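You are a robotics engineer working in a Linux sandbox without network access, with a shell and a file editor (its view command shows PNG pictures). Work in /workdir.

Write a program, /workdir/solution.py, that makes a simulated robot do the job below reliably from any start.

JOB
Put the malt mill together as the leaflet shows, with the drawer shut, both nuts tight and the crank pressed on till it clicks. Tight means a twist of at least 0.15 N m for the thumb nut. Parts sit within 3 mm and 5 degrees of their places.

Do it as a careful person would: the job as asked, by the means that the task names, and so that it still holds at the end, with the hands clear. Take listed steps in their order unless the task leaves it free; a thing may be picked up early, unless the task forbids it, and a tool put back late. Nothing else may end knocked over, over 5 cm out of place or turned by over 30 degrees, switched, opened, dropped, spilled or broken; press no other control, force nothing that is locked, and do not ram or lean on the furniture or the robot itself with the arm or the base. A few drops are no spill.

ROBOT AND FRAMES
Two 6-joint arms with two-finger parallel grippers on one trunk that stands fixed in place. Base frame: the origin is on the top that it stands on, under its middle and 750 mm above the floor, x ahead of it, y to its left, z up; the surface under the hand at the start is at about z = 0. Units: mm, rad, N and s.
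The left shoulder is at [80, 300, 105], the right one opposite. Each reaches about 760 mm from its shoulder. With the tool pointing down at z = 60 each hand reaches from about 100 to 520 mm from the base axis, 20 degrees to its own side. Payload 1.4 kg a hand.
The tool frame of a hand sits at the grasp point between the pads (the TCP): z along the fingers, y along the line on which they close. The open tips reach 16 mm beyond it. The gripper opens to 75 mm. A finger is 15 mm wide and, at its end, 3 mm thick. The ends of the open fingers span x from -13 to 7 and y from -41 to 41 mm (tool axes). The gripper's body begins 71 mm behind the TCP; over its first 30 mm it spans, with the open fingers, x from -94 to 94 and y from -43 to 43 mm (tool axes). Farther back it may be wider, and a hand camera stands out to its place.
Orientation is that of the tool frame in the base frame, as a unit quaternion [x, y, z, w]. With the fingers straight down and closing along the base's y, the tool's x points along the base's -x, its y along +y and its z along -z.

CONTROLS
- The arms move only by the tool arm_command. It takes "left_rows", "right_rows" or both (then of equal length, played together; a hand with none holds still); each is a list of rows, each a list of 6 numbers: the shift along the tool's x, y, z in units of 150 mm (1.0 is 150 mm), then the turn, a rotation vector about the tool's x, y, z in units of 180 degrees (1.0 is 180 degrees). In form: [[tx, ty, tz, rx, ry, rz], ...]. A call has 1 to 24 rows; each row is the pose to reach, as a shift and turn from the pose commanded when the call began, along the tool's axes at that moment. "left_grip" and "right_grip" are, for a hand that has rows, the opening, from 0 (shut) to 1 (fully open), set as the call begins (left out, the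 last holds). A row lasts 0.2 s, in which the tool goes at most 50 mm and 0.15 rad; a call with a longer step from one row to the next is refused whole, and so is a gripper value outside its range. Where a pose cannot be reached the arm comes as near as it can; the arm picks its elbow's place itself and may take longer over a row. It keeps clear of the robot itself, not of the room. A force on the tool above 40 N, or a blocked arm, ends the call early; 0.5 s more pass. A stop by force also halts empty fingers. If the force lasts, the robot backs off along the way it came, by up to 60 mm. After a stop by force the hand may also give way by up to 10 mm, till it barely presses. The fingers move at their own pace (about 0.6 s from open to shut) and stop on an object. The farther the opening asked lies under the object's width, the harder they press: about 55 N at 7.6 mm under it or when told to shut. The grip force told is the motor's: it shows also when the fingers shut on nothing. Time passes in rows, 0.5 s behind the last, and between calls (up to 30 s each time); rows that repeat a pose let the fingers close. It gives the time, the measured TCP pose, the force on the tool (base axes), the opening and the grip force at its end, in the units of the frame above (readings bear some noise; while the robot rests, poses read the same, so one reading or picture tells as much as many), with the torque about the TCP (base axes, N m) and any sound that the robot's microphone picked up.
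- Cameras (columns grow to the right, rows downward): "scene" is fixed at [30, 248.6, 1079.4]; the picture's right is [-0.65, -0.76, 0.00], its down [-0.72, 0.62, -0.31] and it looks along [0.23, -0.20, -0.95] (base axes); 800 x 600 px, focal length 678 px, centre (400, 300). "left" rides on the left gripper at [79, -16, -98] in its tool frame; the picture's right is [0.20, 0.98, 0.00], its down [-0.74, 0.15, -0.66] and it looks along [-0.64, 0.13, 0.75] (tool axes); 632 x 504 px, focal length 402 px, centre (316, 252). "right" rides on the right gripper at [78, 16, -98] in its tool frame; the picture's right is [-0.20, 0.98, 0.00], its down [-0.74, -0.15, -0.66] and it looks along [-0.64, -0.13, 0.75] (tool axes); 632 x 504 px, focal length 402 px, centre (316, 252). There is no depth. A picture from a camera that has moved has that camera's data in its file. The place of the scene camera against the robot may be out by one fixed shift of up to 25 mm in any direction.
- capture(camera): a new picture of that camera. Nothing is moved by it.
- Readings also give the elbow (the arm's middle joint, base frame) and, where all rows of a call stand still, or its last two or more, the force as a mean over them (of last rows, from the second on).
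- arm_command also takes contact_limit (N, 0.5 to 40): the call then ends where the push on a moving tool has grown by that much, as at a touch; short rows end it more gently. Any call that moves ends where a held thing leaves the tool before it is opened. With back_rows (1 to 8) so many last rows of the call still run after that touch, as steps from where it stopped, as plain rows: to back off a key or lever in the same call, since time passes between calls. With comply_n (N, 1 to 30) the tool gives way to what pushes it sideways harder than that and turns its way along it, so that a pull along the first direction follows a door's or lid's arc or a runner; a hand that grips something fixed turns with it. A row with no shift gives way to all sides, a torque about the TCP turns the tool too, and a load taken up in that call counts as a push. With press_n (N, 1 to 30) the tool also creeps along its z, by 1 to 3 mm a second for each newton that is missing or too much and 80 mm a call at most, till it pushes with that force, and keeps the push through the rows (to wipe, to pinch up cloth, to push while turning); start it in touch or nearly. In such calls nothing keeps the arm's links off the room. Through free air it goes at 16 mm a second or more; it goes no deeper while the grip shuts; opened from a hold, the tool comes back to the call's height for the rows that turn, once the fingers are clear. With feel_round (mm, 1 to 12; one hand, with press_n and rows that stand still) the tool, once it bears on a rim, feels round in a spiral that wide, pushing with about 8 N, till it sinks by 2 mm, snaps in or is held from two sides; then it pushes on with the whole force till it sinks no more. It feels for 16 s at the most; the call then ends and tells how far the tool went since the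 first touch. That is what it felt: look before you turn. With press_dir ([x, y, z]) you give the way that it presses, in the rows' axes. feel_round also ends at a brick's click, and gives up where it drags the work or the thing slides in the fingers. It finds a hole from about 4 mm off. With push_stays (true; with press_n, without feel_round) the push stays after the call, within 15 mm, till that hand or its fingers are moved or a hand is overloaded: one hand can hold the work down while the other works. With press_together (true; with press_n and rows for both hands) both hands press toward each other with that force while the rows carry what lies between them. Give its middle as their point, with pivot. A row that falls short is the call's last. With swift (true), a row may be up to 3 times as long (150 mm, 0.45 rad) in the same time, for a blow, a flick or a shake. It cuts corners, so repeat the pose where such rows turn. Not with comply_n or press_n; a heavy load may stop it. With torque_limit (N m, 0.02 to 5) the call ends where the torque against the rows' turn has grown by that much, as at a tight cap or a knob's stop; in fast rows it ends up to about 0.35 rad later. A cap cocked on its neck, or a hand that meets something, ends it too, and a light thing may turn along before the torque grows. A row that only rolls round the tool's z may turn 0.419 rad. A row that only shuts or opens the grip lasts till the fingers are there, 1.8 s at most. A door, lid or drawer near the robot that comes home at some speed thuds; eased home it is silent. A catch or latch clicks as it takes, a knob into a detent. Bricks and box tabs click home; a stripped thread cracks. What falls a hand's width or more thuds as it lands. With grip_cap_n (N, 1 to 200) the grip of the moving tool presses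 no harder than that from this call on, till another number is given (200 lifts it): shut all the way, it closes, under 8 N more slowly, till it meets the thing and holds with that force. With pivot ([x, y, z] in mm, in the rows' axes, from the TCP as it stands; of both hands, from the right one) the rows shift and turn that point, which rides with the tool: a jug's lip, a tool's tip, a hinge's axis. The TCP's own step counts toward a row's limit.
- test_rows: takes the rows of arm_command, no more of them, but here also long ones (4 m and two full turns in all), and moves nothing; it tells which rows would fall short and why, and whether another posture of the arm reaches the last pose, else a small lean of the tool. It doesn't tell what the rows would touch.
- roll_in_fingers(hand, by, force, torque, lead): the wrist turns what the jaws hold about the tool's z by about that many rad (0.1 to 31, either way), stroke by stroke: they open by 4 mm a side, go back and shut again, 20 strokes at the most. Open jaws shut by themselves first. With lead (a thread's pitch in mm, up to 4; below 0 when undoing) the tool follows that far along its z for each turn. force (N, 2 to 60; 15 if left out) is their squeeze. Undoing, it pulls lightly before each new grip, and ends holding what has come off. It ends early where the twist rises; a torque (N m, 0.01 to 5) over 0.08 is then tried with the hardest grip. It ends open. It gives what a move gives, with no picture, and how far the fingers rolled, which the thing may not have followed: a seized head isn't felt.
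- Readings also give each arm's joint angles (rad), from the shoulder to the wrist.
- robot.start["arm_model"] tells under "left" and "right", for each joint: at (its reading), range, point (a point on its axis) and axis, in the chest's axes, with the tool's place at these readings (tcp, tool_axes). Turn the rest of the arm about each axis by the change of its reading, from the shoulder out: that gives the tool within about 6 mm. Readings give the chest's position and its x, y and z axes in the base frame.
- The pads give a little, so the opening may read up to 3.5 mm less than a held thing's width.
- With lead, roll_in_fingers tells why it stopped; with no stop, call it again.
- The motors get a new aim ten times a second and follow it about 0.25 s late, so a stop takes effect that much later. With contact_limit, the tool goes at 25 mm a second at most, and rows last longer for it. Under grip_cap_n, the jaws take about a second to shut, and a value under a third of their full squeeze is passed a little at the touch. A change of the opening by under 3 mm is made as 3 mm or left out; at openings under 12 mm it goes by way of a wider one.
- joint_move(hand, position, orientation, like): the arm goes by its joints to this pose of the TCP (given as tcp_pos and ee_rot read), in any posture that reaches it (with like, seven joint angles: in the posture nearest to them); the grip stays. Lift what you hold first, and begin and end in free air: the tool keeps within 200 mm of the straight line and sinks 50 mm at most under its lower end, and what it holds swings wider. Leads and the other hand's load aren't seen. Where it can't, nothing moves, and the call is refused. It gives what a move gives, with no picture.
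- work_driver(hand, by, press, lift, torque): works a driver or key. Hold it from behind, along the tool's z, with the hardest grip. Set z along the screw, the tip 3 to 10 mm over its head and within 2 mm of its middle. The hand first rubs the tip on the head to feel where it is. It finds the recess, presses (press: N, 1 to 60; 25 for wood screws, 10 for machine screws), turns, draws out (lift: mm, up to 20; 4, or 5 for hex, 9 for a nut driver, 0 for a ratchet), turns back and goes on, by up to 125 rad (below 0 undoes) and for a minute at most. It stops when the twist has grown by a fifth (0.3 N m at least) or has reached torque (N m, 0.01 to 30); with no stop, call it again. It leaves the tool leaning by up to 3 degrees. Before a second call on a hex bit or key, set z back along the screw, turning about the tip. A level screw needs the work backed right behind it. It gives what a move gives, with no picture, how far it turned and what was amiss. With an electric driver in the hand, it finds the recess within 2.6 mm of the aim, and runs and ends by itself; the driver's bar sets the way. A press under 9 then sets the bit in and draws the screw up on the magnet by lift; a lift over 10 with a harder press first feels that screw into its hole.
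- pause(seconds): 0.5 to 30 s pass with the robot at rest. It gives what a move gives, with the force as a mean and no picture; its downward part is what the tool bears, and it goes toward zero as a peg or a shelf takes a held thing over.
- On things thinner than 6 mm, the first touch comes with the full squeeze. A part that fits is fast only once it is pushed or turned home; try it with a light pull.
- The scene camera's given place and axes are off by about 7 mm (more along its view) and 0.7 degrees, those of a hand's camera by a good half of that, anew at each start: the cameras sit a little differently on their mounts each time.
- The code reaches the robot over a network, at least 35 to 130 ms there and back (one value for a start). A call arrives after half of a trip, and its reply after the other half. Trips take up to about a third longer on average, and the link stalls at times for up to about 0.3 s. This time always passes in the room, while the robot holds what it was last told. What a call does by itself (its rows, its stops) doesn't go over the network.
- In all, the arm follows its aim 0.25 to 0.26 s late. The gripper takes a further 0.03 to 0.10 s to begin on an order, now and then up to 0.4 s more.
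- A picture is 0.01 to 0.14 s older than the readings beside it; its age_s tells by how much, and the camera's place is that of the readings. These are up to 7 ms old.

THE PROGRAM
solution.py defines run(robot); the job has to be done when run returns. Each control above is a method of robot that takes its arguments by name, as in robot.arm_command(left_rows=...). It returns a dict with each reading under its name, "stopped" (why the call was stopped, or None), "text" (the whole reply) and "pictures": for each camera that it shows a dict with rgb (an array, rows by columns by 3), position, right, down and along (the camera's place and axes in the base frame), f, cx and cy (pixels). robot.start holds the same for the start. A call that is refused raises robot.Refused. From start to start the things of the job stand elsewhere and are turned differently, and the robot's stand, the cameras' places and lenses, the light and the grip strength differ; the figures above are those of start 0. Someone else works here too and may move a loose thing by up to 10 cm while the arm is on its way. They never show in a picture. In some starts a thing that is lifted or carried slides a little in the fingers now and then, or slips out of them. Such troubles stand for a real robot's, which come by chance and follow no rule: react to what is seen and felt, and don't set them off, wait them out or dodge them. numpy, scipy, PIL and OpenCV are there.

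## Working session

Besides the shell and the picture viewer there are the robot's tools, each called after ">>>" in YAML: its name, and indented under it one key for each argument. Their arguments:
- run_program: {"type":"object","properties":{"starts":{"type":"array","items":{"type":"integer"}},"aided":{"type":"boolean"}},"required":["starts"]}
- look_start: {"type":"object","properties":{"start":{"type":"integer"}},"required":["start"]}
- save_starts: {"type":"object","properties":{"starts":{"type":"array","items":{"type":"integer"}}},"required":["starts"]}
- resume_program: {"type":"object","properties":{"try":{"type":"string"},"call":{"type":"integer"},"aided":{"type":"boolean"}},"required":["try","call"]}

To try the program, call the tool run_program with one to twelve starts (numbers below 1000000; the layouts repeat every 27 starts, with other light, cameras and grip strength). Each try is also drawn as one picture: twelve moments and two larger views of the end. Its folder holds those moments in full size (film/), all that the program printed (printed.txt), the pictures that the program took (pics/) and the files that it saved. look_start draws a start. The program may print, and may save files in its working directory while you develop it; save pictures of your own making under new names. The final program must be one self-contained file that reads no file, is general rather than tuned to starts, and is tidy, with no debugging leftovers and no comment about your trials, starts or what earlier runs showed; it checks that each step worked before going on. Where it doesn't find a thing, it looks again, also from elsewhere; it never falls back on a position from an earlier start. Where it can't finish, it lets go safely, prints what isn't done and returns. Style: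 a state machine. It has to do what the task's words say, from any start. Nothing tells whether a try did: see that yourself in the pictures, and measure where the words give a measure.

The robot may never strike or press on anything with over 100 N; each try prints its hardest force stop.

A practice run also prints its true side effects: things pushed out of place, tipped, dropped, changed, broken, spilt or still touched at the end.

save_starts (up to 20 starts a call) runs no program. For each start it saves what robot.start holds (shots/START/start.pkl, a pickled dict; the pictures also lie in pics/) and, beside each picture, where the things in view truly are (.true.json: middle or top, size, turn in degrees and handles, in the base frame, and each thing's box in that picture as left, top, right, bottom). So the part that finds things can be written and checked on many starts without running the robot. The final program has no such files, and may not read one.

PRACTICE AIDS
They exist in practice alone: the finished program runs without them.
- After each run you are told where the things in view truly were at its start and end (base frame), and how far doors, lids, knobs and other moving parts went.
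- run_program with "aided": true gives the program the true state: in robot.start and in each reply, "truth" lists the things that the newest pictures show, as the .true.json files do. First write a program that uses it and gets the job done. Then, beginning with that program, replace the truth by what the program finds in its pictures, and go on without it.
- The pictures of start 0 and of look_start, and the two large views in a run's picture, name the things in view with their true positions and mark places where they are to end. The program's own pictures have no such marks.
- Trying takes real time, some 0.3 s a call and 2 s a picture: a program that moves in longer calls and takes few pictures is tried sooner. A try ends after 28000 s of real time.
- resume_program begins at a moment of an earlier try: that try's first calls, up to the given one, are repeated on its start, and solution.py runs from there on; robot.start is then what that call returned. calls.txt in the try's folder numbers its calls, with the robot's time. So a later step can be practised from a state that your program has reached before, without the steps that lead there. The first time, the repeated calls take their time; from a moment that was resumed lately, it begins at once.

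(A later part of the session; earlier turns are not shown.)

```bash
cd /workdir; cat src/10_geometry.py src/20_shapes.py
```

```text
"""Put the malt mill together as its leaflet shows.

The hand cameras find the parts by matching solid models to their pictures.  One Kalman filter
holds the poses of all things together with the errors of the arms and cameras, so every picture
also calibrates the robot.  A state machine (at the end of the file) takes the leaflet's steps in
their order and checks each one before it goes on.  Units: mm, rad, N.
"""
import functools
import itertools

import cv2
import numpy as np
from scipy.spatial import ConvexHull, cKDTree
from scipy.spatial.transform import Rotation

PI = np.pi
DEG = PI / 180
X, Y, Z = np.eye(3)
RANDOM = np.random.default_rng(0)


class Setback(Exception):
    """A step did not work out; it may be tried again."""


# ------------------------------------------------------------------------------------- geometry
# Poses are 4 x 4 matrices, small changes of pose are (shift, rotation vector) in the pose's own
# axes.  Most functions also take stacks of them.

def pose(shift=(0, 0, 0), turn=(0, 0, 0)):
    shift, turn = np.broadcast_arrays(np.asarray(shift, float), np.asarray(turn, float))
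    T = np.zeros(shift.shape[:-1] + (4, 4))
    T[..., :3, :3] = Rotation.from_rotvec(turn.reshape(-1, 3).copy()).as_matrix().reshape(T[..., :3, :3].shape)
    T[..., :3, 3], T[..., 3, 3] = shift, 1
    return T


def about(axis, angle):
    return pose(turn=np.multiply.outer(angle, axis))


def from_axes(x, y, z, origin=(0, 0, 0)):
    columns = np.stack(np.broadcast_arrays(x, y, z, origin), -1).astype(float)
    return np.concatenate([columns, np.broadcast_to([0, 0, 0, 1], columns.shape[:-2] + (1, 4))], -2)


def exp(change):
    return pose(change[..., :3], change[..., 3:])


def log(T):
    turn = Rotation.from_matrix(T[..., :3, :3].reshape(-1, 3, 3)).as_rotvec()
    return np.concatenate([T[..., :3, 3], turn.reshape(T.shape[:-2] + (3,))], -1)


def inv(T):
    out = np.zeros_like(T)
    out[..., :3, :3] = np.swapaxes(T[..., :3, :3], -1, -2)
    out[..., :3, 3:] = -out[..., :3, :3] @ T[..., :3, 3:]
    out[..., 3, 3] = 1
    return out


def apply(T, points):
    if np.ndim(points) == 1:
        return T[..., :3, :3] @ points + T[..., :3, 3]
    return points @ np.swapaxes(T[..., :3, :3], -1, -2) + T[..., None, :3, 3]


def adjoint(T):
    """Carries a small change of pose from T's axes into those that T is given in."""
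    R = T[:3, :3]
    return np.block([[R, np.cross(T[:3, 3], R.T).T], [np.zeros((3, 3)), R]])


def norm(v):
    return np.linalg.norm(v, axis=-1)


def unit(v):
    return v / np.maximum(norm(v), 1e-9)[..., None]


def gap(A, B):
    """The distance and the angle between two poses."""
    change = log(inv(A) @ B)
    return norm(change[..., :3]), norm(change[..., 3:])


def between(A, B, shares):
    return A @ exp(np.multiply.outer(shares, log(inv(A) @ B)))


def levelled(T, axis=Z):
    """T, tipped the shortest way till its own `axis` points up."""
    up = T[:3, :3] @ axis
    tip = unit(np.cross(up, Z)) * np.arccos(np.clip(up[2], -1, 1))
    return pose(T[:3, 3], tip) @ pose(-T[:3, 3]) @ T


def spread(shift, turn):
    """A covariance of pose from standard deviations, each one number or one for every axis."""
    return np.diag(np.r_[np.ones(3) * shift, np.ones(3) * turn] ** 2)


# ----------------------------------------------------------------------------------- kinematics

SIDES = {"left": 1, "right": -1}
JOINT_LOW = np.array([-2.583, -1.536, 0.035, -1.536, 0.035, -2.059])
JOINT_HIGH = np.array([3.019, 2.059, 3.054, 1.536, 3.107, 2.059])
JOINT_ZERO = np.array([0, 0, 0, 0, PI / 2, 0])
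LINK_ENDS = np.array([(60, 300, 105), (20, 0, 0), (0, 0, 264), (-60, 0, 245), (0, 0, 74), (0, 0, 0)])
LINK_WEIGHTS = [(1, (0, 0, 132), 13.7), (2, (-50, 0, 125), 9.8), (3, (-10, 0, 50), 4.4),
                (4, (0, 0, 10), 3.9), (5, (10, 0, 70), 6.9)]
WRIST_TO_TOOL = pose((44, 0, 166.3))


def joint_axes(side):
    return np.array([-side * Z, Y, Y, Y, -side * X, -side * Z])


def links(side, q):
    """The poses of an ideal arm's six links and, last, of its tool."""
    steps = pose(LINK_ENDS * (1, side, 1), (q - JOINT_ZERO)[..., None] * joint_axes(side))
    chain = list(itertools.accumulate(np.moveaxis(steps, -3, 0), np.matmul))
    return chain + [chain[-1] @ WRIST_TO_TOOL]


def joints_for(side, T):
    """The joint angles that put an ideal arm's tool at T; nan where it is too far."""
    wrist = (T @ inv(WRIST_TO_TOOL))[..., :3, 3] - LINK_ENDS[0] * (1, side, 1)
    yaw = np.arctan2(wrist[..., 1], wrist[..., 0])
    M = about(Z, -yaw) @ T
    pitch = (np.arctan2(M[..., 0, 2], M[..., 2, 2]) + 1) % (2 * PI) - 1
    out = norm(wrist[..., :2]) - LINK_ENDS[1, 0] - LINK_ENDS[4, 2] * np.sin(pitch)
    up = wrist[..., 2] - LINK_ENDS[4, 2] * np.cos(pitch)
    upper, fore = norm(LINK_ENDS[2]), norm(LINK_ENDS[3])
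    with np.errstate(invalid="ignore"):
        bend = np.arccos((out ** 2 + up ** 2 - upper ** 2 - fore ** 2) / (2 * upper * fore))
    shoulder = np.arctan2(out, up) - np.arctan2(fore * np.sin(bend), upper + fore * np.cos(bend))
    elbow = bend + np.arctan2(-LINK_ENDS[3, 0], LINK_ENDS[3, 2])
    return np.stack([-side * yaw, shoulder, elbow, pitch - shoulder - elbow,
                     PI / 2 + side * np.arcsin(np.clip(M[..., 1, 2], -1, 1)),
                     -side * np.arctan2(M[..., 1, 0], M[..., 1, 1])], -1)


def joint_room(q):
    """How far the tightest joint is from its end."""
    return np.nan_to_num(np.minimum(q - JOINT_LOW, JOINT_HIGH - q).min(-1), nan=-1)


def gravity_torques(side, q):
    """What the arm's own weight puts on each joint, in N m."""
    chain, torques = links(side, q), np.zeros(np.shape(q))
    weight = moment = 0
    for k, middle, newtons in reversed(LINK_WEIGHTS):
        weight, moment = weight + newtons, moment + newtons * apply(chain[k], np.array(middle))
        lever, axis = moment - weight * chain[k][..., :3, 3], chain[k][..., :3, :3] @ joint_axes(side)[k]
        torques[..., k] = (axis[..., 1] * lever[..., 0] - axis[..., 0] * lever[..., 1]) / 1000
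    return torques


# --------------------------------------------------------------------------------- solid models

GREEN, PINE, BRASS, WOOD, METAL, BOARD, PAPER, ROBOT = range(8)
SIGHTS = apply(about(Z, np.arange(300) * PI * (3 - 5 ** 0.5)) @ about(Y, np.arccos(np.linspace(-0.997, 0.997, 300))), Z)


def box(x, y, z, material):
    return np.array(list(itertools.product(x, y, z)), float), material, False


def rod(axis, profile, material, at=(0, 0), sides=16):
    """A turned solid along `axis`; the profile lists (place along the axis, radius)."""
    angles = (np.arange(sides) + 0.5) * 2 * PI / sides
    grow = 2 / (1 + np.cos(PI / sides))
    points = np.array([(at[0] + grow * r * np.cos(a), at[1] + grow * r * np.sin(a), h)
                       for h, r in profile for a in angles])
    return points[:, {"x": [2, 0, 1], "y": [0, 2, 1], "z": [0, 1, 2]}[axis]], material, True


def hull(points, material):
    return np.array(points, float), material, False


def mirrored(solids, axis):
    return solids + [(points * (1 - 2 * axis), *rest) for points, *rest in solids]


class Shape:
    """A union of convex solids, sampled along its edges and over its faces.

    holes: (centre, normal, radius) of bore mouths, which count as edges only.
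    spin: the axis round which it looks the same.  twins: the turns that leave it as it is.
    """

    def __init__(self, solids, holes=(), spin=None, twins=(np.eye(4),), step=2.0):
        self.spin, self.twins, self.step = spin, np.array(twins), step
        self.corners = np.vstack([points for points, _, _ in solids])
        self.low, self.high = self.corners.min(0), self.corners.max(0)
        self.middle = (self.low + self.high) / 2
        self.radius = norm(self.corners - self.middle).max()
        self.marks = self.middle + 0.7 * self.radius * np.array([X, -X, Y, Z] if spin is None else [spin, -spin])
        faces = [self._faces(points) for points, _, _ in solids]
        self.planes = np.vstack(faces).astype(np.float32)
        self.first_plane = np.cumsum([0] + [len(f) for f in faces[:-1]])
        self.materials = np.array([material for _, material, _ in solids])
        self._sample_edges(solids, faces, holes)
        self._sample_faces(solids)

    @staticmethod
    def _faces(points):
        planes = ConvexHull(points).equations
        same = np.abs(planes[:, None] - planes) @ [1, 1, 1, 0.01] < 1e-4
        return planes[~np.tril(same, -1).any(1)]

    def _sample_edges(self, solids, faces, holes):
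        rows = []
        for (points, _, smooth), planes in zip(solids, faces):
            touch = np.abs(points @ planes[:, :3].T + planes[:, 3]) < 1e-3
            for i, j in zip(*np.nonzero(np.triu(touch.T.astype(int) @ touch >= 2, 1))):
                ends, normals = points[touch[:, i] & touch[:, j]], planes[[i, j], :3]
                along = ends @ np.cross(*normals)
                a, b = ends[along.argmin()], ends[along.argmax()]
                count = max(1, round(norm(b - a) / self.step))
                soft = normals[0] @ normals[1] > (0.8 if smooth else 0.95)
                rows += [np.r_[a + (b - a) * (k + 0.5) / count, unit(b - a), normals.ravel(), soft, norm(b - a) / count]
                         for k in range(count)]
        rows = np.array(rows)
        # An edge that is buried, or flush with a neighbour of the same stuff, cannot be seen.
        angles = (np.arange(12) + 0.5)[:, None, None] * PI / 6
        ring = rows[:, :3] + 0.25 * (np.cos(angles) * rows[:, 6:9] + np.sin(angles) * np.cross(rows[:, 3:6], rows[:, 6:9]))
        heights = self.heights(ring.reshape(-1, 3)).reshape(12, len(rows), -1)
        inside, stuff = heights.min(2) < 0, self.materials[heights.argmin(2)]
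        mixed = np.where(inside, stuff, -1).max(0) > np.where(inside, stuff, 99).min(0)
        blunt = (rows[:, 6:9] * rows[:, 9:12]).sum(1) > 0.76
        rows = rows[(inside.sum(0) < 12) & ((inside.sum(0) != 6) | mixed | blunt)]
        doubles = [j for i, j in cKDTree(rows[:, :3]).query_pairs(0.45 * self.step)
                   if not rows[i, 12] and abs(rows[i, 3:6] @ rows[j, 3:6]) > 0.999
                   and norm(np.cross(rows[i, :3] - rows[j, :3], rows[i, 3:6])) < 0.05]
        rows = list(np.delete(rows, doubles, 0))
        for centre, normal, radius in holes:
            for out in apply(about(normal, np.arange(12) * PI / 6), unit(np.cross(normal, (1, 2, 3)))):
                rows.append(np.r_[centre + radius * out, np.cross(normal, out), normal, normal, 0, radius * PI / 6])
        rows = np.array(rows)
        self.edges, self.edge_ways, self.edge_faces = rows[:, :3], rows[:, 3:6], rows[:, 6:12].reshape(-1, 2, 3)
        self.edge_soft, self.edge_lengths = rows[:, 12] > 0, rows[:, 13]

    def _sample_faces(self, solids, count=700):
        hulls = [ConvexHull(points) for points, _, _ in solids]
        triangles = np.vstack([h.points[h.simplices] for h in hulls])
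        normals = np.vstack([h.equations[:, :3] for h in hulls])
        stuff = np.concatenate([np.full(len(h.simplices), m) for h, m in zip(hulls, self.materials)])
        areas = norm(np.cross(triangles[:, 1] - triangles[:, 0], triangles[:, 2] - triangles[:, 0]))
        chosen = RANDOM.choice(len(areas), count, p=areas / areas.sum())
        points = (RANDOM.dirichlet([1, 1, 1], count)[:, :, None] * triangles[chosen]).sum(1)
        bare = self.heights(points + 0.3 * normals[chosen]).min(1) > 0
        self.spots, self.spot_faces, self.spot_materials = points[bare], normals[chosen][bare], stuff[chosen][bare]

    def heights(self, points):
        """How far each point is outside each solid (at least); negative inside."""
        over = points.astype(np.float32) @ self.planes[:, :3].T + self.planes[:, 3]
        return np.maximum.reduceat(over, self.first_plane, axis=1)

    def hides(self, eye, points, grow=-0.12):
        """Whether the shape, grown by `grow`, stands between the eye and each point."""
        over = (self.planes[:, :3] @ eye + self.planes[:, 3] - grow).astype(np.float32)
        slope = (points - eye).astype(np.float32) @ self.planes[:, :3].T
        with np.errstate(divide="ignore", invalid="ignore"):
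            cut = -over / slope
        enter = np.maximum.reduceat(np.where(slope < 0, cut, 0), self.first_plane, axis=1)
        leave = np.minimum.reduceat(np.where(slope >= 0, cut, np.inf), self.first_plane, axis=1)
        return (enter < np.minimum(leave, 1)).any(1)

    def seen_edges(self, eye):
        facing = ((eye - self.edges)[:, None] * self.edge_faces).sum(2) > 0
        found = np.nonzero(np.where(self.edge_soft, facing[:, 0] != facing[:, 1], facing.any(1)))[0]
        return found[~self.hides(eye, self.edges[found])]

    def seen_spots(self, eye):
        found = np.nonzero((unit(eye - self.spots) * self.spot_faces).sum(1) > 0.15)[0]
        return found[~self.hides(eye, self.spots[found])]

    def sketches(self):
        """For each of the SIGHTS, a few of the edge samples and face spots that are seen from there."""
        edges, spots = [], []
        for sight in SIGHTS:
            eye = self.middle + sight * (250 + self.radius)
            found = self.seen_edges(eye)
            shown = np.cumsum(self.edge_lengths[found] * norm(np.cross(self.edge_ways[found], sight)))
            edges.append(found[np.searchsorted(shown, (np.arange(56) + 0.5) / 56 * shown[-1])])
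            found = self.seen_spots(eye)
            shown = np.cumsum(np.maximum(self.spot_faces[found] @ sight, 0.01))
            spots.append(found[np.searchsorted(shown, (np.arange(20) + 0.5) / 20 * shown[-1])])
        return (*(np.float32(table) for table in (self.edges[edges], self.edge_ways[edges], self.spots[spots])), self.spot_materials[spots])

    def sketch(self, sights):
        nearest = (sights @ SIGHTS.T).argmax(1)
        return [table[nearest] for table in self.sketches]

    def skin(self):
        """Points all over the outside, for collision tests."""
        points = np.vstack([self.corners, self.edges, self.spots])
        cells = np.round(points / np.clip(self.radius / 10, 3, 7))
        return points[np.unique(cells, axis=0, return_index=True)[1]]


HALF_TURN = about(Z, [0, PI])
QUARTER_TURNS = about(Z, np.arange(4) * PI / 2)

# The frame: x along the rollers with the crank at +x, the drawer's mouth at -y, z up from its foot.
SLOT_Y, AXLE_Z, STUD_X, CHEEK_TOP, STUD_TOP, LEDGE_Z = 16.6, 106.6, 53.2, 132.6, 154.0, 86.1
FRAME = Shape(
    [box((-85, 85), (-60, 60), (0, 7.4), WOOD), box((-85, 85), (47, 60), (0, 73.5), WOOD),
     box((-64, -60.2), (-48, 48), (73.5, CHEEK_TOP), GREEN), box((60.2, 64), (0, 48), (73.5, CHEEK_TOP), GREEN)]
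    + mirrored([box((71.5, 85), (-60, 60), (0, 73.5), WOOD), box((41.8, 85), (-60, 60), (60.4, 73.5), WOOD),
                box((42.3, 64), (-48, 48), (73.5, 101.9), GREEN), box((42.3, 64), (-11.3, 11.3), (73.5, CHEEK_TOP), GREEN),
                *mirrored([box((42.3, 64), (21.9, 48), (73.5, CHEEK_TOP), GREEN)], Y),
                rod("z", [(CHEEK_TOP, 2.9), (STUD_TOP - 1, 2.9), (STUD_TOP, 2)], METAL, (STUD_X, 0), 12)], X)
    + mirrored([box((-85, 85), (33.8, 60), (60.4, 73.5), WOOD), box((-43, 43), (33.5, 48), (73.5, LEDGE_Z), GREEN),
                box((-43, 43), (42.7, 48), (73.5, 96.4), GREEN)], Y))
ROLLER_BODY = rod("x", [(-41, 14.5), (-39.6, 15.9), (39.6, 15.9), (41, 14.5)], METAL, sides=20)
SHORT_ROLLER = Shape([ROLLER_BODY, rod("x", [(-59, 4.6), (59, 4.6)], METAL, sides=12)], spin=X, twins=HALF_TURN)
DRIVE_ROLLER = Shape([ROLLER_BODY, rod("x", [(-59, 4.6), (88.2, 4.6)], METAL, sides=12),
                      rod("x", [(88.2, 7.8), (92.3, 7.8)], BRASS, sides=12),
                      rod("x", [(92.3, 3.6), (105, 3.6)], METAL, sides=12)], spin=X)
CAP = Shape([box((-11, 11), (-44, 44), (0, 12.1), GREEN)] + mirrored([box((-5.1, 5.1), (11.8, 21.5), (-19.9, 0), BRASS)], Y),
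            holes=[(12.1 * Z, Z, 3.5), (0 * Z, -Z, 3.5)], twins=HALF_TURN)
NUT = Shape([rod("z", [(-2.7, 10.5), (7.5, 10.5)], BRASS, sides=20), rod("z", [(-7.5, 6.7), (-2.7, 6.7)], BRASS)],
            holes=[(7.5 * Z, Z, 2.9), (-7.5 * Z, -Z, 2.9)], spin=Z)
CRANK = Shape([rod("x", [(0, 11), (20, 11)], GREEN), box((13, 19.6), (-6.4, 6.4), (-80.7, 0), GREEN),
               rod("x", [(19.6, 6.9), (26.5, 11), (71.1, 11), (78, 6.9)], PINE, (0, -73.2))], holes=[(0 * X, -X, 5)])
DRAWER = Shape([box((-70.1, 70.1), (-50.3, 54.3), (0, 4.1), PINE), box((-70.1, 70.1), (49.5, 54.3), (0, 51.1), PINE),
                box((-74.5, 74.5), (-58.2, -50.3), (0, 54.3), PINE),
                rod("y", [(-72.1, 4.9), (-58.2, 4.9)], BRASS, (0, 27.1), 12), rod("y", [(-81.3, 9.8), (-72.1, 9.8)], BRASS, (0, 27.1))]
               + mirrored([box((65.3, 70.1), (-50.3, 54.3), (0, 51.1), PINE)], X))
HOPPER_LEVELS = [(40.9, 40.1, 40.7), (40.9, 40.1, 77), (60, 60, 125), (60, 60, 143)]
HOPPER = Shape(
    mirrored([box((-40.9, 40.9), (36.8, 40.1), (0, 40.7), METAL)]
             + [hull([(s * (x - t), y - t, z) for x, y, z in pair for s in (-1, 1) for t in (0, 3.3)], METAL)
                for pair in itertools.pairwise(HOPPER_LEVELS)], Y)
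    + mirrored([hull([(x - t, s * (y - t), z) for x, y, z in pair for s in (-1, 1) for t in (0, 3.3)], METAL)
                for pair in itertools.pairwise(HOPPER_LEVELS)], X), twins=HALF_TURN, step=3)
LID = Shape([box((-63, 63), (-63, 63), (0, 11.2), PINE), box((-55, 55), (-55, 55), (-3.2, 0), PINE),
             rod("z", [(11.2, 6.5), (22.2, 6.5)], WOOD, sides=12), rod("z", [(22.2, 11.4), (34.8, 11.4)], WOOD)],
            twins=QUARTER_TURNS, step=3)
BOARD_TOP = 8
ROLLER_BOARD = Shape(
    [box((-120, 120), (-150, 150), (0, BOARD_TOP), BOARD)]
    + [box((x - 10.8, x + 10.8), (80, 100), (8, 32.3), PINE) for x in (-75, -20)]
    + [rod("z", [(32.3, 2.7), (40, 2.7)], PINE, (x, 90), 8) for x in (-75, -20)]
    + [rod("z", [(8, 2.1), (14.6, 2.1)], PINE, (-75, y), 8) for y in (-50, -110)]
    + [box((x + a, x + b), (y - 4.8, y + 4.8), (8, top), PINE) for x in (-8, 57) for y in (-60, -110)
       for a, b, top in ((-22.3, -15.6, 24.3), (15.6, 22.3, 24.3), (-22.3, 22.3, 14))], step=4)
HOPPER_BOARD = Shape([box((-150, 150), (-150, 150), (0, BOARD_TOP), BOARD)]
                     + [box((x - 4.9, x + 4.9), (45, 125), (8, 17), PINE) for x in (-40.4, -109.8)], step=4)
LEAFLET = Shape([hull([(x, y, z) for x in (-210, 210) for y, z in ((-96, 0), (38, 265), (96, 0))], PAPER)], step=6)
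FIXTURES = Shape([rod("z", [(0, 55), (900, 55)], ROBOT)]
                 + mirrored([rod("z", [(0, 45), (130, 45)], ROBOT, (60, 300)), box((20, 100), (195, 405), (0, 22), ROBOT)], Y),
                 step=50)

# A finger's sections in the tool's axes: z, back x, front x, inner and outer y beyond half the opening.
FINGER = np.array([(16, -5, 6, 0.1, 2.7), (2, -17.2, 6.3, 0, 4.9), (-10, -28, 6.3, 0.75, 7), (-28, -44, 6.3, 1.8, 14.1),
                   (-45, -61.5, 6.2, 3, 21.6), (-56, -94, 6.3, 3.6, 25.7), (-72, -94, 6.5, 5, 25.2)])
FULL_OPENING = 75


def finger_solids(opening, sections=FINGER):
    return mirrored([hull([(x, opening / 2 + y, row[0]) for row in pair for x in row[1:3] for y in row[3:]], ROBOT)
                     for pair in itertools.pairwise(sections)], Y)


def gripper_solids(opening):
    return finger_solids(opening) + [box((-94, 13), (-70, 70), (-90, -62), ROBOT)]


OPEN_FINGERS = Shape(finger_solids(FULL_OPENING, FINGER[:5]))


@functools.cache
def gripper(opening):
    return Shape(gripper_solids(opening), step=20)


@functools.cache
def hand_balls(side, opening):
    """The gripper and its camera as balls (x, y, z, radius) in the tool's axes; the fingers come first."""
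    balls = []
    for z in (16, 12, 8, 3, -3, -10, -18, -27, -36, -45, -56, -68):
        back, front, inner, outer = (np.interp(-z, -FINGER[:, 0], FINGER[:, k]) for k in range(1, 5))
        for x in np.linspace(back, front, int((front - back) / (5 if z > 0 else 12)) + 2):
            balls += [(x, s * (opening / 2 + y), z, 0) for s in (-1, 1) for y in (inner, outer)]
    balls += [(x, y, -84, 15) for x in (-82, -56, -30, -4) for y in (-39, -13, 13, 39)]
    balls += [(x, -16 * side, -110, r) for x, r in ((10, 12), (30, 12), (50, 12), (80, 22))]
    return np.array(balls + [(-44, 0, z, 33) for z in (-115, -140, -165)] + [(-78, 0, -105, 22)])


# The rest of an arm as (link, point on it, radius).
ARM_BALLS = ([(1, (0, 0, z), 42) for z in (60, 110, 160, 210, 264)] + [(2, (-60, 0, z), 38) for z in (45, 95, 145, 195, 245)]
             + [(3, (x, 0, 70), 36) for x in (-35, 0, 35)])
```

```bash
cd /workdir; cat src/30_belief.py src/40_vision.py
```

```text
# --------------------------------------------------------------------------------------- belief

class Belief:
    """A Kalman filter over the errors of all that is estimated; each item owns a slice of it."""

    def __init__(self):
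        self.items, self.P = [], np.zeros((0, 0))

    def add(self, item, cov):
        item.belief, item.at = self, slice(len(self.P), len(self.P) + len(cov))
        self.items.append(item)
        self.P = np.pad(self.P, (0, len(cov)))
        self.P[item.at, item.at] = cov

    def cov(self, J):
        return J @ self.P @ J.T

    def learn(self, J, information, pull):
        """Takes in a measurement of J @ error, given as information matrix and vector."""
        PJ = self.P @ J.T
        gain = PJ @ np.linalg.inv(np.eye(len(J)) + information @ J @ PJ)
        self.P -= gain @ information @ PJ.T
        self.P = (self.P + self.P.T) / 2
        change = gain @ pull
        for item in self.items:
            item.correct(change[item.at])

    def restate(self, at, J, noise=0):
        """The error in slice `at` becomes J @ error, plus fresh noise."""
        self.P[at] = J @ self.P
        self.P[:, at] = self.P @ J.T
        self.P[at, at] += noise


class Thing:
    """A rigid thing with a pose on its parent: an arm's tool, another thing, or None for the table."""

    def __init__(self, belief, name, shape, parent=None, local=None, cov=np.zeros((6, 6))):
        self.name, self.shape, self.parent, self.local = name, shape, parent, local
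        belief.add(self, cov)

    @property
    def known(self):
        return self.local is not None

    @property
    def pose(self):
        return self.parent.pose @ self.local if self.parent else self.local

    @property
    def middle(self):
        return apply(self.pose, self.shape.middle)

    def rides_on(self, other):
        return self is other or self.parent is other or isinstance(self.parent, Thing) and self.parent.rides_on(other)

    def correct(self, change):
        if self.known:
            self.local = self.local @ exp(change)

    def jacobian(self):
        J = np.eye(len(self.belief.P))[self.at]
        return J + adjoint(inv(self.local)) @ self.parent.jacobian() if self.parent else J

    def seen_from(self, other):
        """This thing's pose in the other's axes, and how that depends on the filter's errors."""
        T = inv(other.pose) @ self.pose
        return T, self.jacobian() - adjoint(inv(T)) @ other.jacobian()

    def attach(self, parent, noise=0):
        """From now on it moves with `parent`."""
        local, J = self.seen_from(parent) if parent else (self.pose, self.jacobian())
        self.parent, self.local = parent, local
        self.belief.restate(self.at, J, noise)

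    def put(self, local, cov, parent=None):
        """Forgets all about it but this."""
        self.parent, self.local = parent, local
        self.belief.restate(self.at, np.zeros((6, len(self.belief.P))), cov)

    def relabel(self, turn):
        """Gives the thing, which has not moved, axes that are turned by `turn`."""
        self.local = self.local @ turn
        self.belief.restate(self.at, adjoint(inv(turn)) @ np.eye(len(self.belief.P))[self.at])

    def doubt(self, cov):
        self.belief.P[self.at, self.at] += cov


class ArmModel:
    """Where an arm's tool truly is, given its joint readings.

    Its errors: joint offsets (6), give of joints 2 to 5 under weight (4), the foot's shift and tilt
    (5), and a small rest (6) that holds only near the present posture.
    """
    GIVE = np.array([0.08, 0.2, 0.3, 0.9]) * DEG
    DOUBT = np.r_[np.array([1, 1, 1.5, 3, 3, 3]) * DEG, np.array([0.06, 0.12, 0.3, 0.5]) * DEG, 10, 10, 5, 0.7 * DEG, 0.7 * DEG]
    REST = np.array([0.7, 0.7, 0.7, 0.2 * DEG, 0.2 * DEG, 0.2 * DEG])

    def __init__(self, belief, side, q):
        self.side, self.q = side, q
        self.errors = np.r_[np.zeros(6), self.GIVE, np.zeros(11)]
        belief.add(self, np.diag(np.r_[self.DOUBT, self.REST] ** 2))

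    def correct(self, change):
        self.errors = self.errors + change

    def set_joints(self, q):
        keep = np.exp(-norm(q - self.q) / 0.8)
        rest = slice(self.at.stop - 6, self.at.stop)
        self.belief.restate(rest, keep * np.eye(len(self.belief.P))[rest], np.diag(self.REST ** 2) * (1 - keep ** 2))
        self.errors[15:] *= keep
        self.q = q

    def _foot(self):
        pivot = LINK_ENDS[0] * (1, self.side, 1)
        return pose(pivot + self.errors[10:13], np.r_[self.errors[13:15], 0]) @ pose(-pivot)

    def _bend(self, q):
        return self.errors[:6] + np.r_[0, self.errors[6:10], 0] * gravity_torques(self.side, q)

    def links(self, q):
        foot = self._foot()
        chain = [foot @ T for T in links(self.side, q + self._bend(q))]
        return chain[:-1] + [chain[-1] @ exp(self.errors[15:])]

    def tool(self, q):
        return self.links(q)[-1]

    @property
    def pose(self):
        return self.tool(self.q)

    def solve(self, T):
        """The joint readings at which the tool is truly at T."""
        q = joints_for(self.side, inv(self._foot()) @ T @ exp(-self.errors[15:]))
        return q - self._bend(np.nan_to_num(q) - self.errors[:6])

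    def jacobian(self):
        chain = self.links(self.q)
        in_tool = [adjoint(inv(chain[-1]) @ T) for T in chain[:6] + [pose(chain[0][:3, 3])]]
        joints = np.array([A[:, 3:] @ axis for A, axis in zip(in_tool, joint_axes(self.side))]).T
        J = np.zeros((6, len(self.belief.P)))
        J[:, self.at] = np.hstack([joints, (joints * gravity_torques(self.side, self.q))[:, 1:5], in_tool[6][:, :5], np.eye(6)])
        return J


# --------------------------------------------------------------------------------------- vision

def told_camera(picture):
    return exp(log(from_axes(picture["right"], picture["down"], picture["along"], picture["position"])))


class Lens:
    def __init__(self, picture):
        self.f, self.centre = picture["f"], np.array([picture["cx"], picture["cy"]]) - 0.5
        self.size = np.array(picture["rgb"].shape[1::-1])

    def pixels(self, points):
        """Where points in the camera's axes fall; those behind it fall far outside."""
        return points[..., :2] * (self.f / np.maximum(points[..., 2:], 1e-3)) + self.centre

    def read(self, plane, pixels, *channel):
        """The plane's values at the pixels; outside the picture, those of its rim."""
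        at = np.clip(pixels + 0.5, 0, self.size - 1).astype(np.intp)
        return plane[*channel, at[..., 1], at[..., 0]]

    def free_of_gripper(self, mount, opening):
        """A mask of the pixels that the hand's own gripper leaves free."""
        free = np.zeros(self.size[::-1], np.uint8)
        free[3:-3, 3:-3] = 1
        for points, _, _ in gripper_solids(opening):
            outline = cv2.convexHull(self.pixels(apply(inv(mount), points)).astype(np.int32))
            cv2.fillConvexPoly(free, outline, 0)
            cv2.polylines(free, [outline], True, 0, 9)
        return free > 0


def colour_evidence(rgb):
    return np.zeros((8,) + rgb.shape[:2], np.float32)


BEARINGS = 8                      # edges are sorted by their direction in the picture
BLURS = np.array([1.5, 3, 6, 12, 24])


class View:
    """One picture of a hand camera."""

    def __init__(self, hand, rgb, q, opening):
        self.hand, self.lens, self.rgb, self.q, self.opening = hand, hand.lens, rgb, q, opening
        self.tone = cv2.GaussianBlur(np.sqrt(self.rgb.astype(np.float32) + 6) * 16, (0, 0), 0.7)
        self.maps = {}
        self.place()

    def place(self):
        """Works out where the camera was, by the present calibration."""
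        self.tool = self.hand.model.tool(self.q)
        self.camera = self.tool @ self.hand.camera.local

    def edge_distances(self):
        """For each bearing, how far every pixel is from an edge that runs that way."""
        smooth = cv2.GaussianBlur(self.tone, (0, 0), 0.7)
        dx, dy = cv2.Sobel(smooth, cv2.CV_32F, 1, 0), cv2.Sobel(smooth, cv2.CV_32F, 0, 1)
        xx, yy, xy = (dx * dx).sum(2), (dy * dy).sum(2), (dx * dy).sum(2)
        across, size = 0.5 * np.arctan2(2 * xy, xx - yy), np.sqrt(xx + yy)
        edge = cv2.Canny((size * np.cos(across)).astype(np.int16), (size * np.sin(across)).astype(np.int16), 16, 28, L2gradient=True)
        off = np.cos(2 * (across - np.arange(BEARINGS, dtype=np.float32)[:, None, None] * np.float32(PI / BEARINGS)))
        return np.array([np.minimum(4 * cv2.distanceTransform((~((edge > 0) & (near > 0.75))).astype(np.uint8), cv2.DIST_L2, 3), 255)
                         for near in off], np.uint8)

    def evidence(self, blur):
        """Maps of what speaks for or against an edge of each bearing, or a face of each material, being about here."""
        blur = BLURS[np.abs(np.log(BLURS / blur)).argmin()]
        if blur not in self.maps:
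            near = np.exp(-0.5 * (np.arange(256, dtype=np.float32) / 4 / float(blur)) ** 2)[self.edge_distances]
            box_size = (int(8 * blur) + 13,) * 2
            planes = [plane - 0.6 * cv2.blur(plane, box_size) - 0.25 for plane in near]
            planes += [cv2.blur(plane, (int(blur) | 1,) * 2) for plane in colour_evidence(self.rgb)]
            self.maps[blur] = (100 * np.array(planes) * self.lens.free_of_gripper(self.hand.camera.local, self.opening)).astype(np.int8)
        return self.maps[blur]

    def rough_scores(self, shape, poses, slack):
        """How well the shape fits at each of many poses, each of which may be off by `slack` mm."""
        T = inv(self.camera) @ poses
        middle = apply(T, shape.middle)
        rim = self.lens.size / 2 + 0.5 * self.lens.f * shape.radius / np.maximum(middle[:, 2:], 50)
        rows = np.nonzero((middle[:, 2] > 50) & (np.abs(self.lens.pixels(middle) - self.lens.centre) < rim).all(1))[0]
        scores = np.zeros(len(poses))
        if len(rows):
            maps = self.evidence(slack * self.lens.f / np.median(middle[rows, 2]))
            T = T[rows].astype(np.float32)
            edges, ways, spots, materials = shape.sketch(unit(inv(T)[:, :3, 3] - shape.middle))
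            edges, ways = apply(T, edges), ways @ np.swapaxes(T[:, :3, :3], 1, 2)
            run = ways[..., :2] * edges[..., 2:] - edges[..., :2] * ways[..., 2:]
            bearing = np.rint(np.arctan2(-run[..., 0], run[..., 1]) * (BEARINGS / PI)).astype(np.intp) % BEARINGS
            scores[rows] = (self.lens.read(maps, self.lens.pixels(edges), bearing).mean(1)
                            + self.lens.read(maps, self.lens.pixels(apply(T, spots)), BEARINGS + materials).mean(1)) / 100
        return scores

    def blockers(self, solids):
        own = [] if self.opening is None else [(gripper(round(self.opening)), self.tool, 0.8)]
        return own + [(shape, T, -0.5) for shape, T in solids]

    def unhidden(self, points, blockers):
        """Which of the points are in the picture, with nothing before them."""
        local = apply(inv(self.camera), points)
        shown = (local[:, 2] > 30) & (np.abs(self.lens.pixels(local) - self.lens.centre) < self.lens.size / 2 - 5).all(1)
        eye, rays = self.camera[:3, 3], unit(points - self.camera[:3, 3])
        for shape, T, grow in blockers:
            rows = np.nonzero(shown & (norm(np.cross(rays, apply(T, shape.middle) - eye)) < shape.radius + 1))[0]
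            if len(rows):
                shown[rows] = ~shape.hides(apply(inv(T), eye), apply(inv(T), points[rows]), grow)
        return shown

    def outline(self, shape, T, blockers):
        """The shape's edge samples that this picture must show."""
        found = shape.seen_edges(apply(inv(T), self.camera[:3, 3]))
        found = found[::1 + len(found) // 700]
        return found[self.unhidden(apply(T, shape.edges[found]), blockers)]

    def match(self, shape, T, found, slack):
        """Looks across each edge sample for the picture's edge, about `slack` pixels either way.

        Returns the offsets, how they change with the pose, the trust in each match, the weight of
        each sample, and how much better the pose is borne out than one some pixels beside it.
        """
        T = inv(self.camera) @ T
        points, ways = apply(T, shape.edges[found]), shape.edge_ways[found] @ T[:3, :3].T
        flat = points[:, :2] / points[:, 2:]
        run = ways[:, :2] - flat * ways[:, 2:]
        along, scale = unit(run), self.lens.f / points[:, 2:]
        across = along[:, ::-1] * (-1, 1)
        slope = np.c_[across, -(across * flat).sum(1)] * scale @ T[:3, :3]
        reach = max(6, int(2.5 * slack + 2))
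        steps = np.arange(-reach - 0.5, reach + 0.6, 0.5)
        lines = self.lens.pixels(points)[:, None] + steps[:, None] * across[:, None]
        tones = sum(cv2.remap(self.tone, (lines + k * along[:, None]).astype(np.float32), None, cv2.INTER_LINEAR,
                              borderMode=cv2.BORDER_REPLICATE) for k in (-1.5, 0, 1.5)) / 3
        jump = norm(tones[:, 2:] - tones[:, :-2])
        before, here, after = jump[:, :-2], jump[:, 1:-1], jump[:, 2:]
        peak = (here > before) & (here >= after) & (here > 2)
        places = steps[2:-2] + 0.25 * peak * (before - after) / np.minimum(before - 2 * here + after, -1e-6)
        strength = peak * here / (here + 6)
        likely = strength * np.exp(-0.5 * (places / slack) ** 2)
        best = np.arange(len(found)), likely.argmax(1)
        clear = np.clip(strength / 0.5, 0, 1) ** 2
        borne = [(clear * np.exp(-0.5 * ((places - aside) / 1.0) ** 2)).max(1) for aside in (0, -4.5, -3, 3, 4.5)]
        weight = np.minimum(norm(run) * scale[:, 0] * shape.edge_lengths[found] / 4, 1)
        return (places[best], np.c_[slope, np.cross(shape.edges[found], slope)], likely[best] ** 2 / (likely.sum(1) + 0.05),
                weight, borne[0] - np.mean(borne[1:], 0))


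class Fit:
    """A shape's pose, drawn from `start` onto the edges in the views.

    `information` and `pull` tell what the edges alone say of the pose; `quality` (up to 1) how
    well they bear it out, and `amount` how much of the outline was in sight.
    """

    def __init__(self, shape, start, guess, cov, views, solids, slacks=(3, 3, 2, 2, 1.3, 1, 1)):
        self.pose, self.quality, self.amount = start, 0, 0
        prior = np.linalg.inv(cov + spread(0.01, 1e-4))
        moves = np.eye(6) if shape.spin is None else np.diag(np.r_[1, 1, 1, 1 - shape.spin])
        for k, slack in enumerate(slacks):
            if k % 3 == 0:
                outlines = [(view, view.outline(shape, self.pose, view.blockers(solids))) for view in views]
            matches = [view.match(shape, self.pose, found, slack) for view, found in outlines if len(found) > 5]
            if not matches:
                self.quality = self.amount = 0
                return
            offsets, J, trust, weight, borne = map(np.concatenate, zip(*matches))
            J = J @ moves
            weighted = J.T * trust * weight / slack ** 2
            self.information, self.pull = weighted @ J, weighted @ offsets
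            step = moves @ np.linalg.solve(self.information + prior, self.pull + prior @ log(inv(self.pose) @ guess))
            self.pose, self.pull = self.pose @ exp(step), self.pull - self.information @ step
            self.amount, self.quality = weight.sum(), borne @ weight / (weight.sum() + 3)


def search(shape, seeds, cov, views, slack, keep=1):
    """Poses near the seeds at which the shape fits best, by ever finer random trials.

    `cov` is the doubt about each seed, in the table's axes at the shape's middle; the seeds
    themselves lie about `slack` mm apart.
    """
    prior = np.linalg.inv(cov + spread(0.01, 1e-4))
    metric = np.linalg.inv(spread(1, 1.6 / shape.radius))
    changes = np.zeros((len(seeds), 6))
    if len(seeds) < 50:
        seeds, changes = np.repeat(seeds, 1500, 0), RANDOM.multivariate_normal(np.zeros(6), 1.5 * cov, 1500 * len(seeds))
    while True:
        middles = apply(seeds, shape.middle)
        poses = pose(middles + changes[:, :3], changes[:, 3:]) @ pose(-middles) @ seeds
        scores = sum(view.rough_scores(shape, poses, slack) for view in views) - 0.01 * ((changes @ prior) * changes).sum(1)
        order = np.argsort(-scores)[:3000]
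        if slack < 1.2:
            return poses[order[distinct(shape, poses[order], 0.25 * shape.radius, keep)]]
        best = order[distinct(shape, poses[order], slack, max(6, int(keep * slack * 2)))]
        best = np.r_[best, np.repeat(best, 1200 // len(best) + 5)]
        steps = RANDOM.multivariate_normal(np.zeros(6), np.linalg.inv(2 * prior + 1.5 * metric / slack ** 2), len(best))
        steps[:len(set(best))] = 0
        seeds, changes, slack = seeds[best], changes[best] + steps, slack * 0.7


def distinct(shape, poses, apart, count):
    """The first `count` of the poses, leaving out each that is within `apart` mm of an earlier one."""
    marks = apply(poses, shape.marks)
    left, chosen = np.ones(len(poses), bool), []
    while left.any() and len(chosen) < count:
        chosen.append(left.argmax())
        left &= norm(marks[:, None] - apply(poses[chosen[-1]] @ shape.twins, shape.marks)).max(2).min(1) > apart
    return chosen
```

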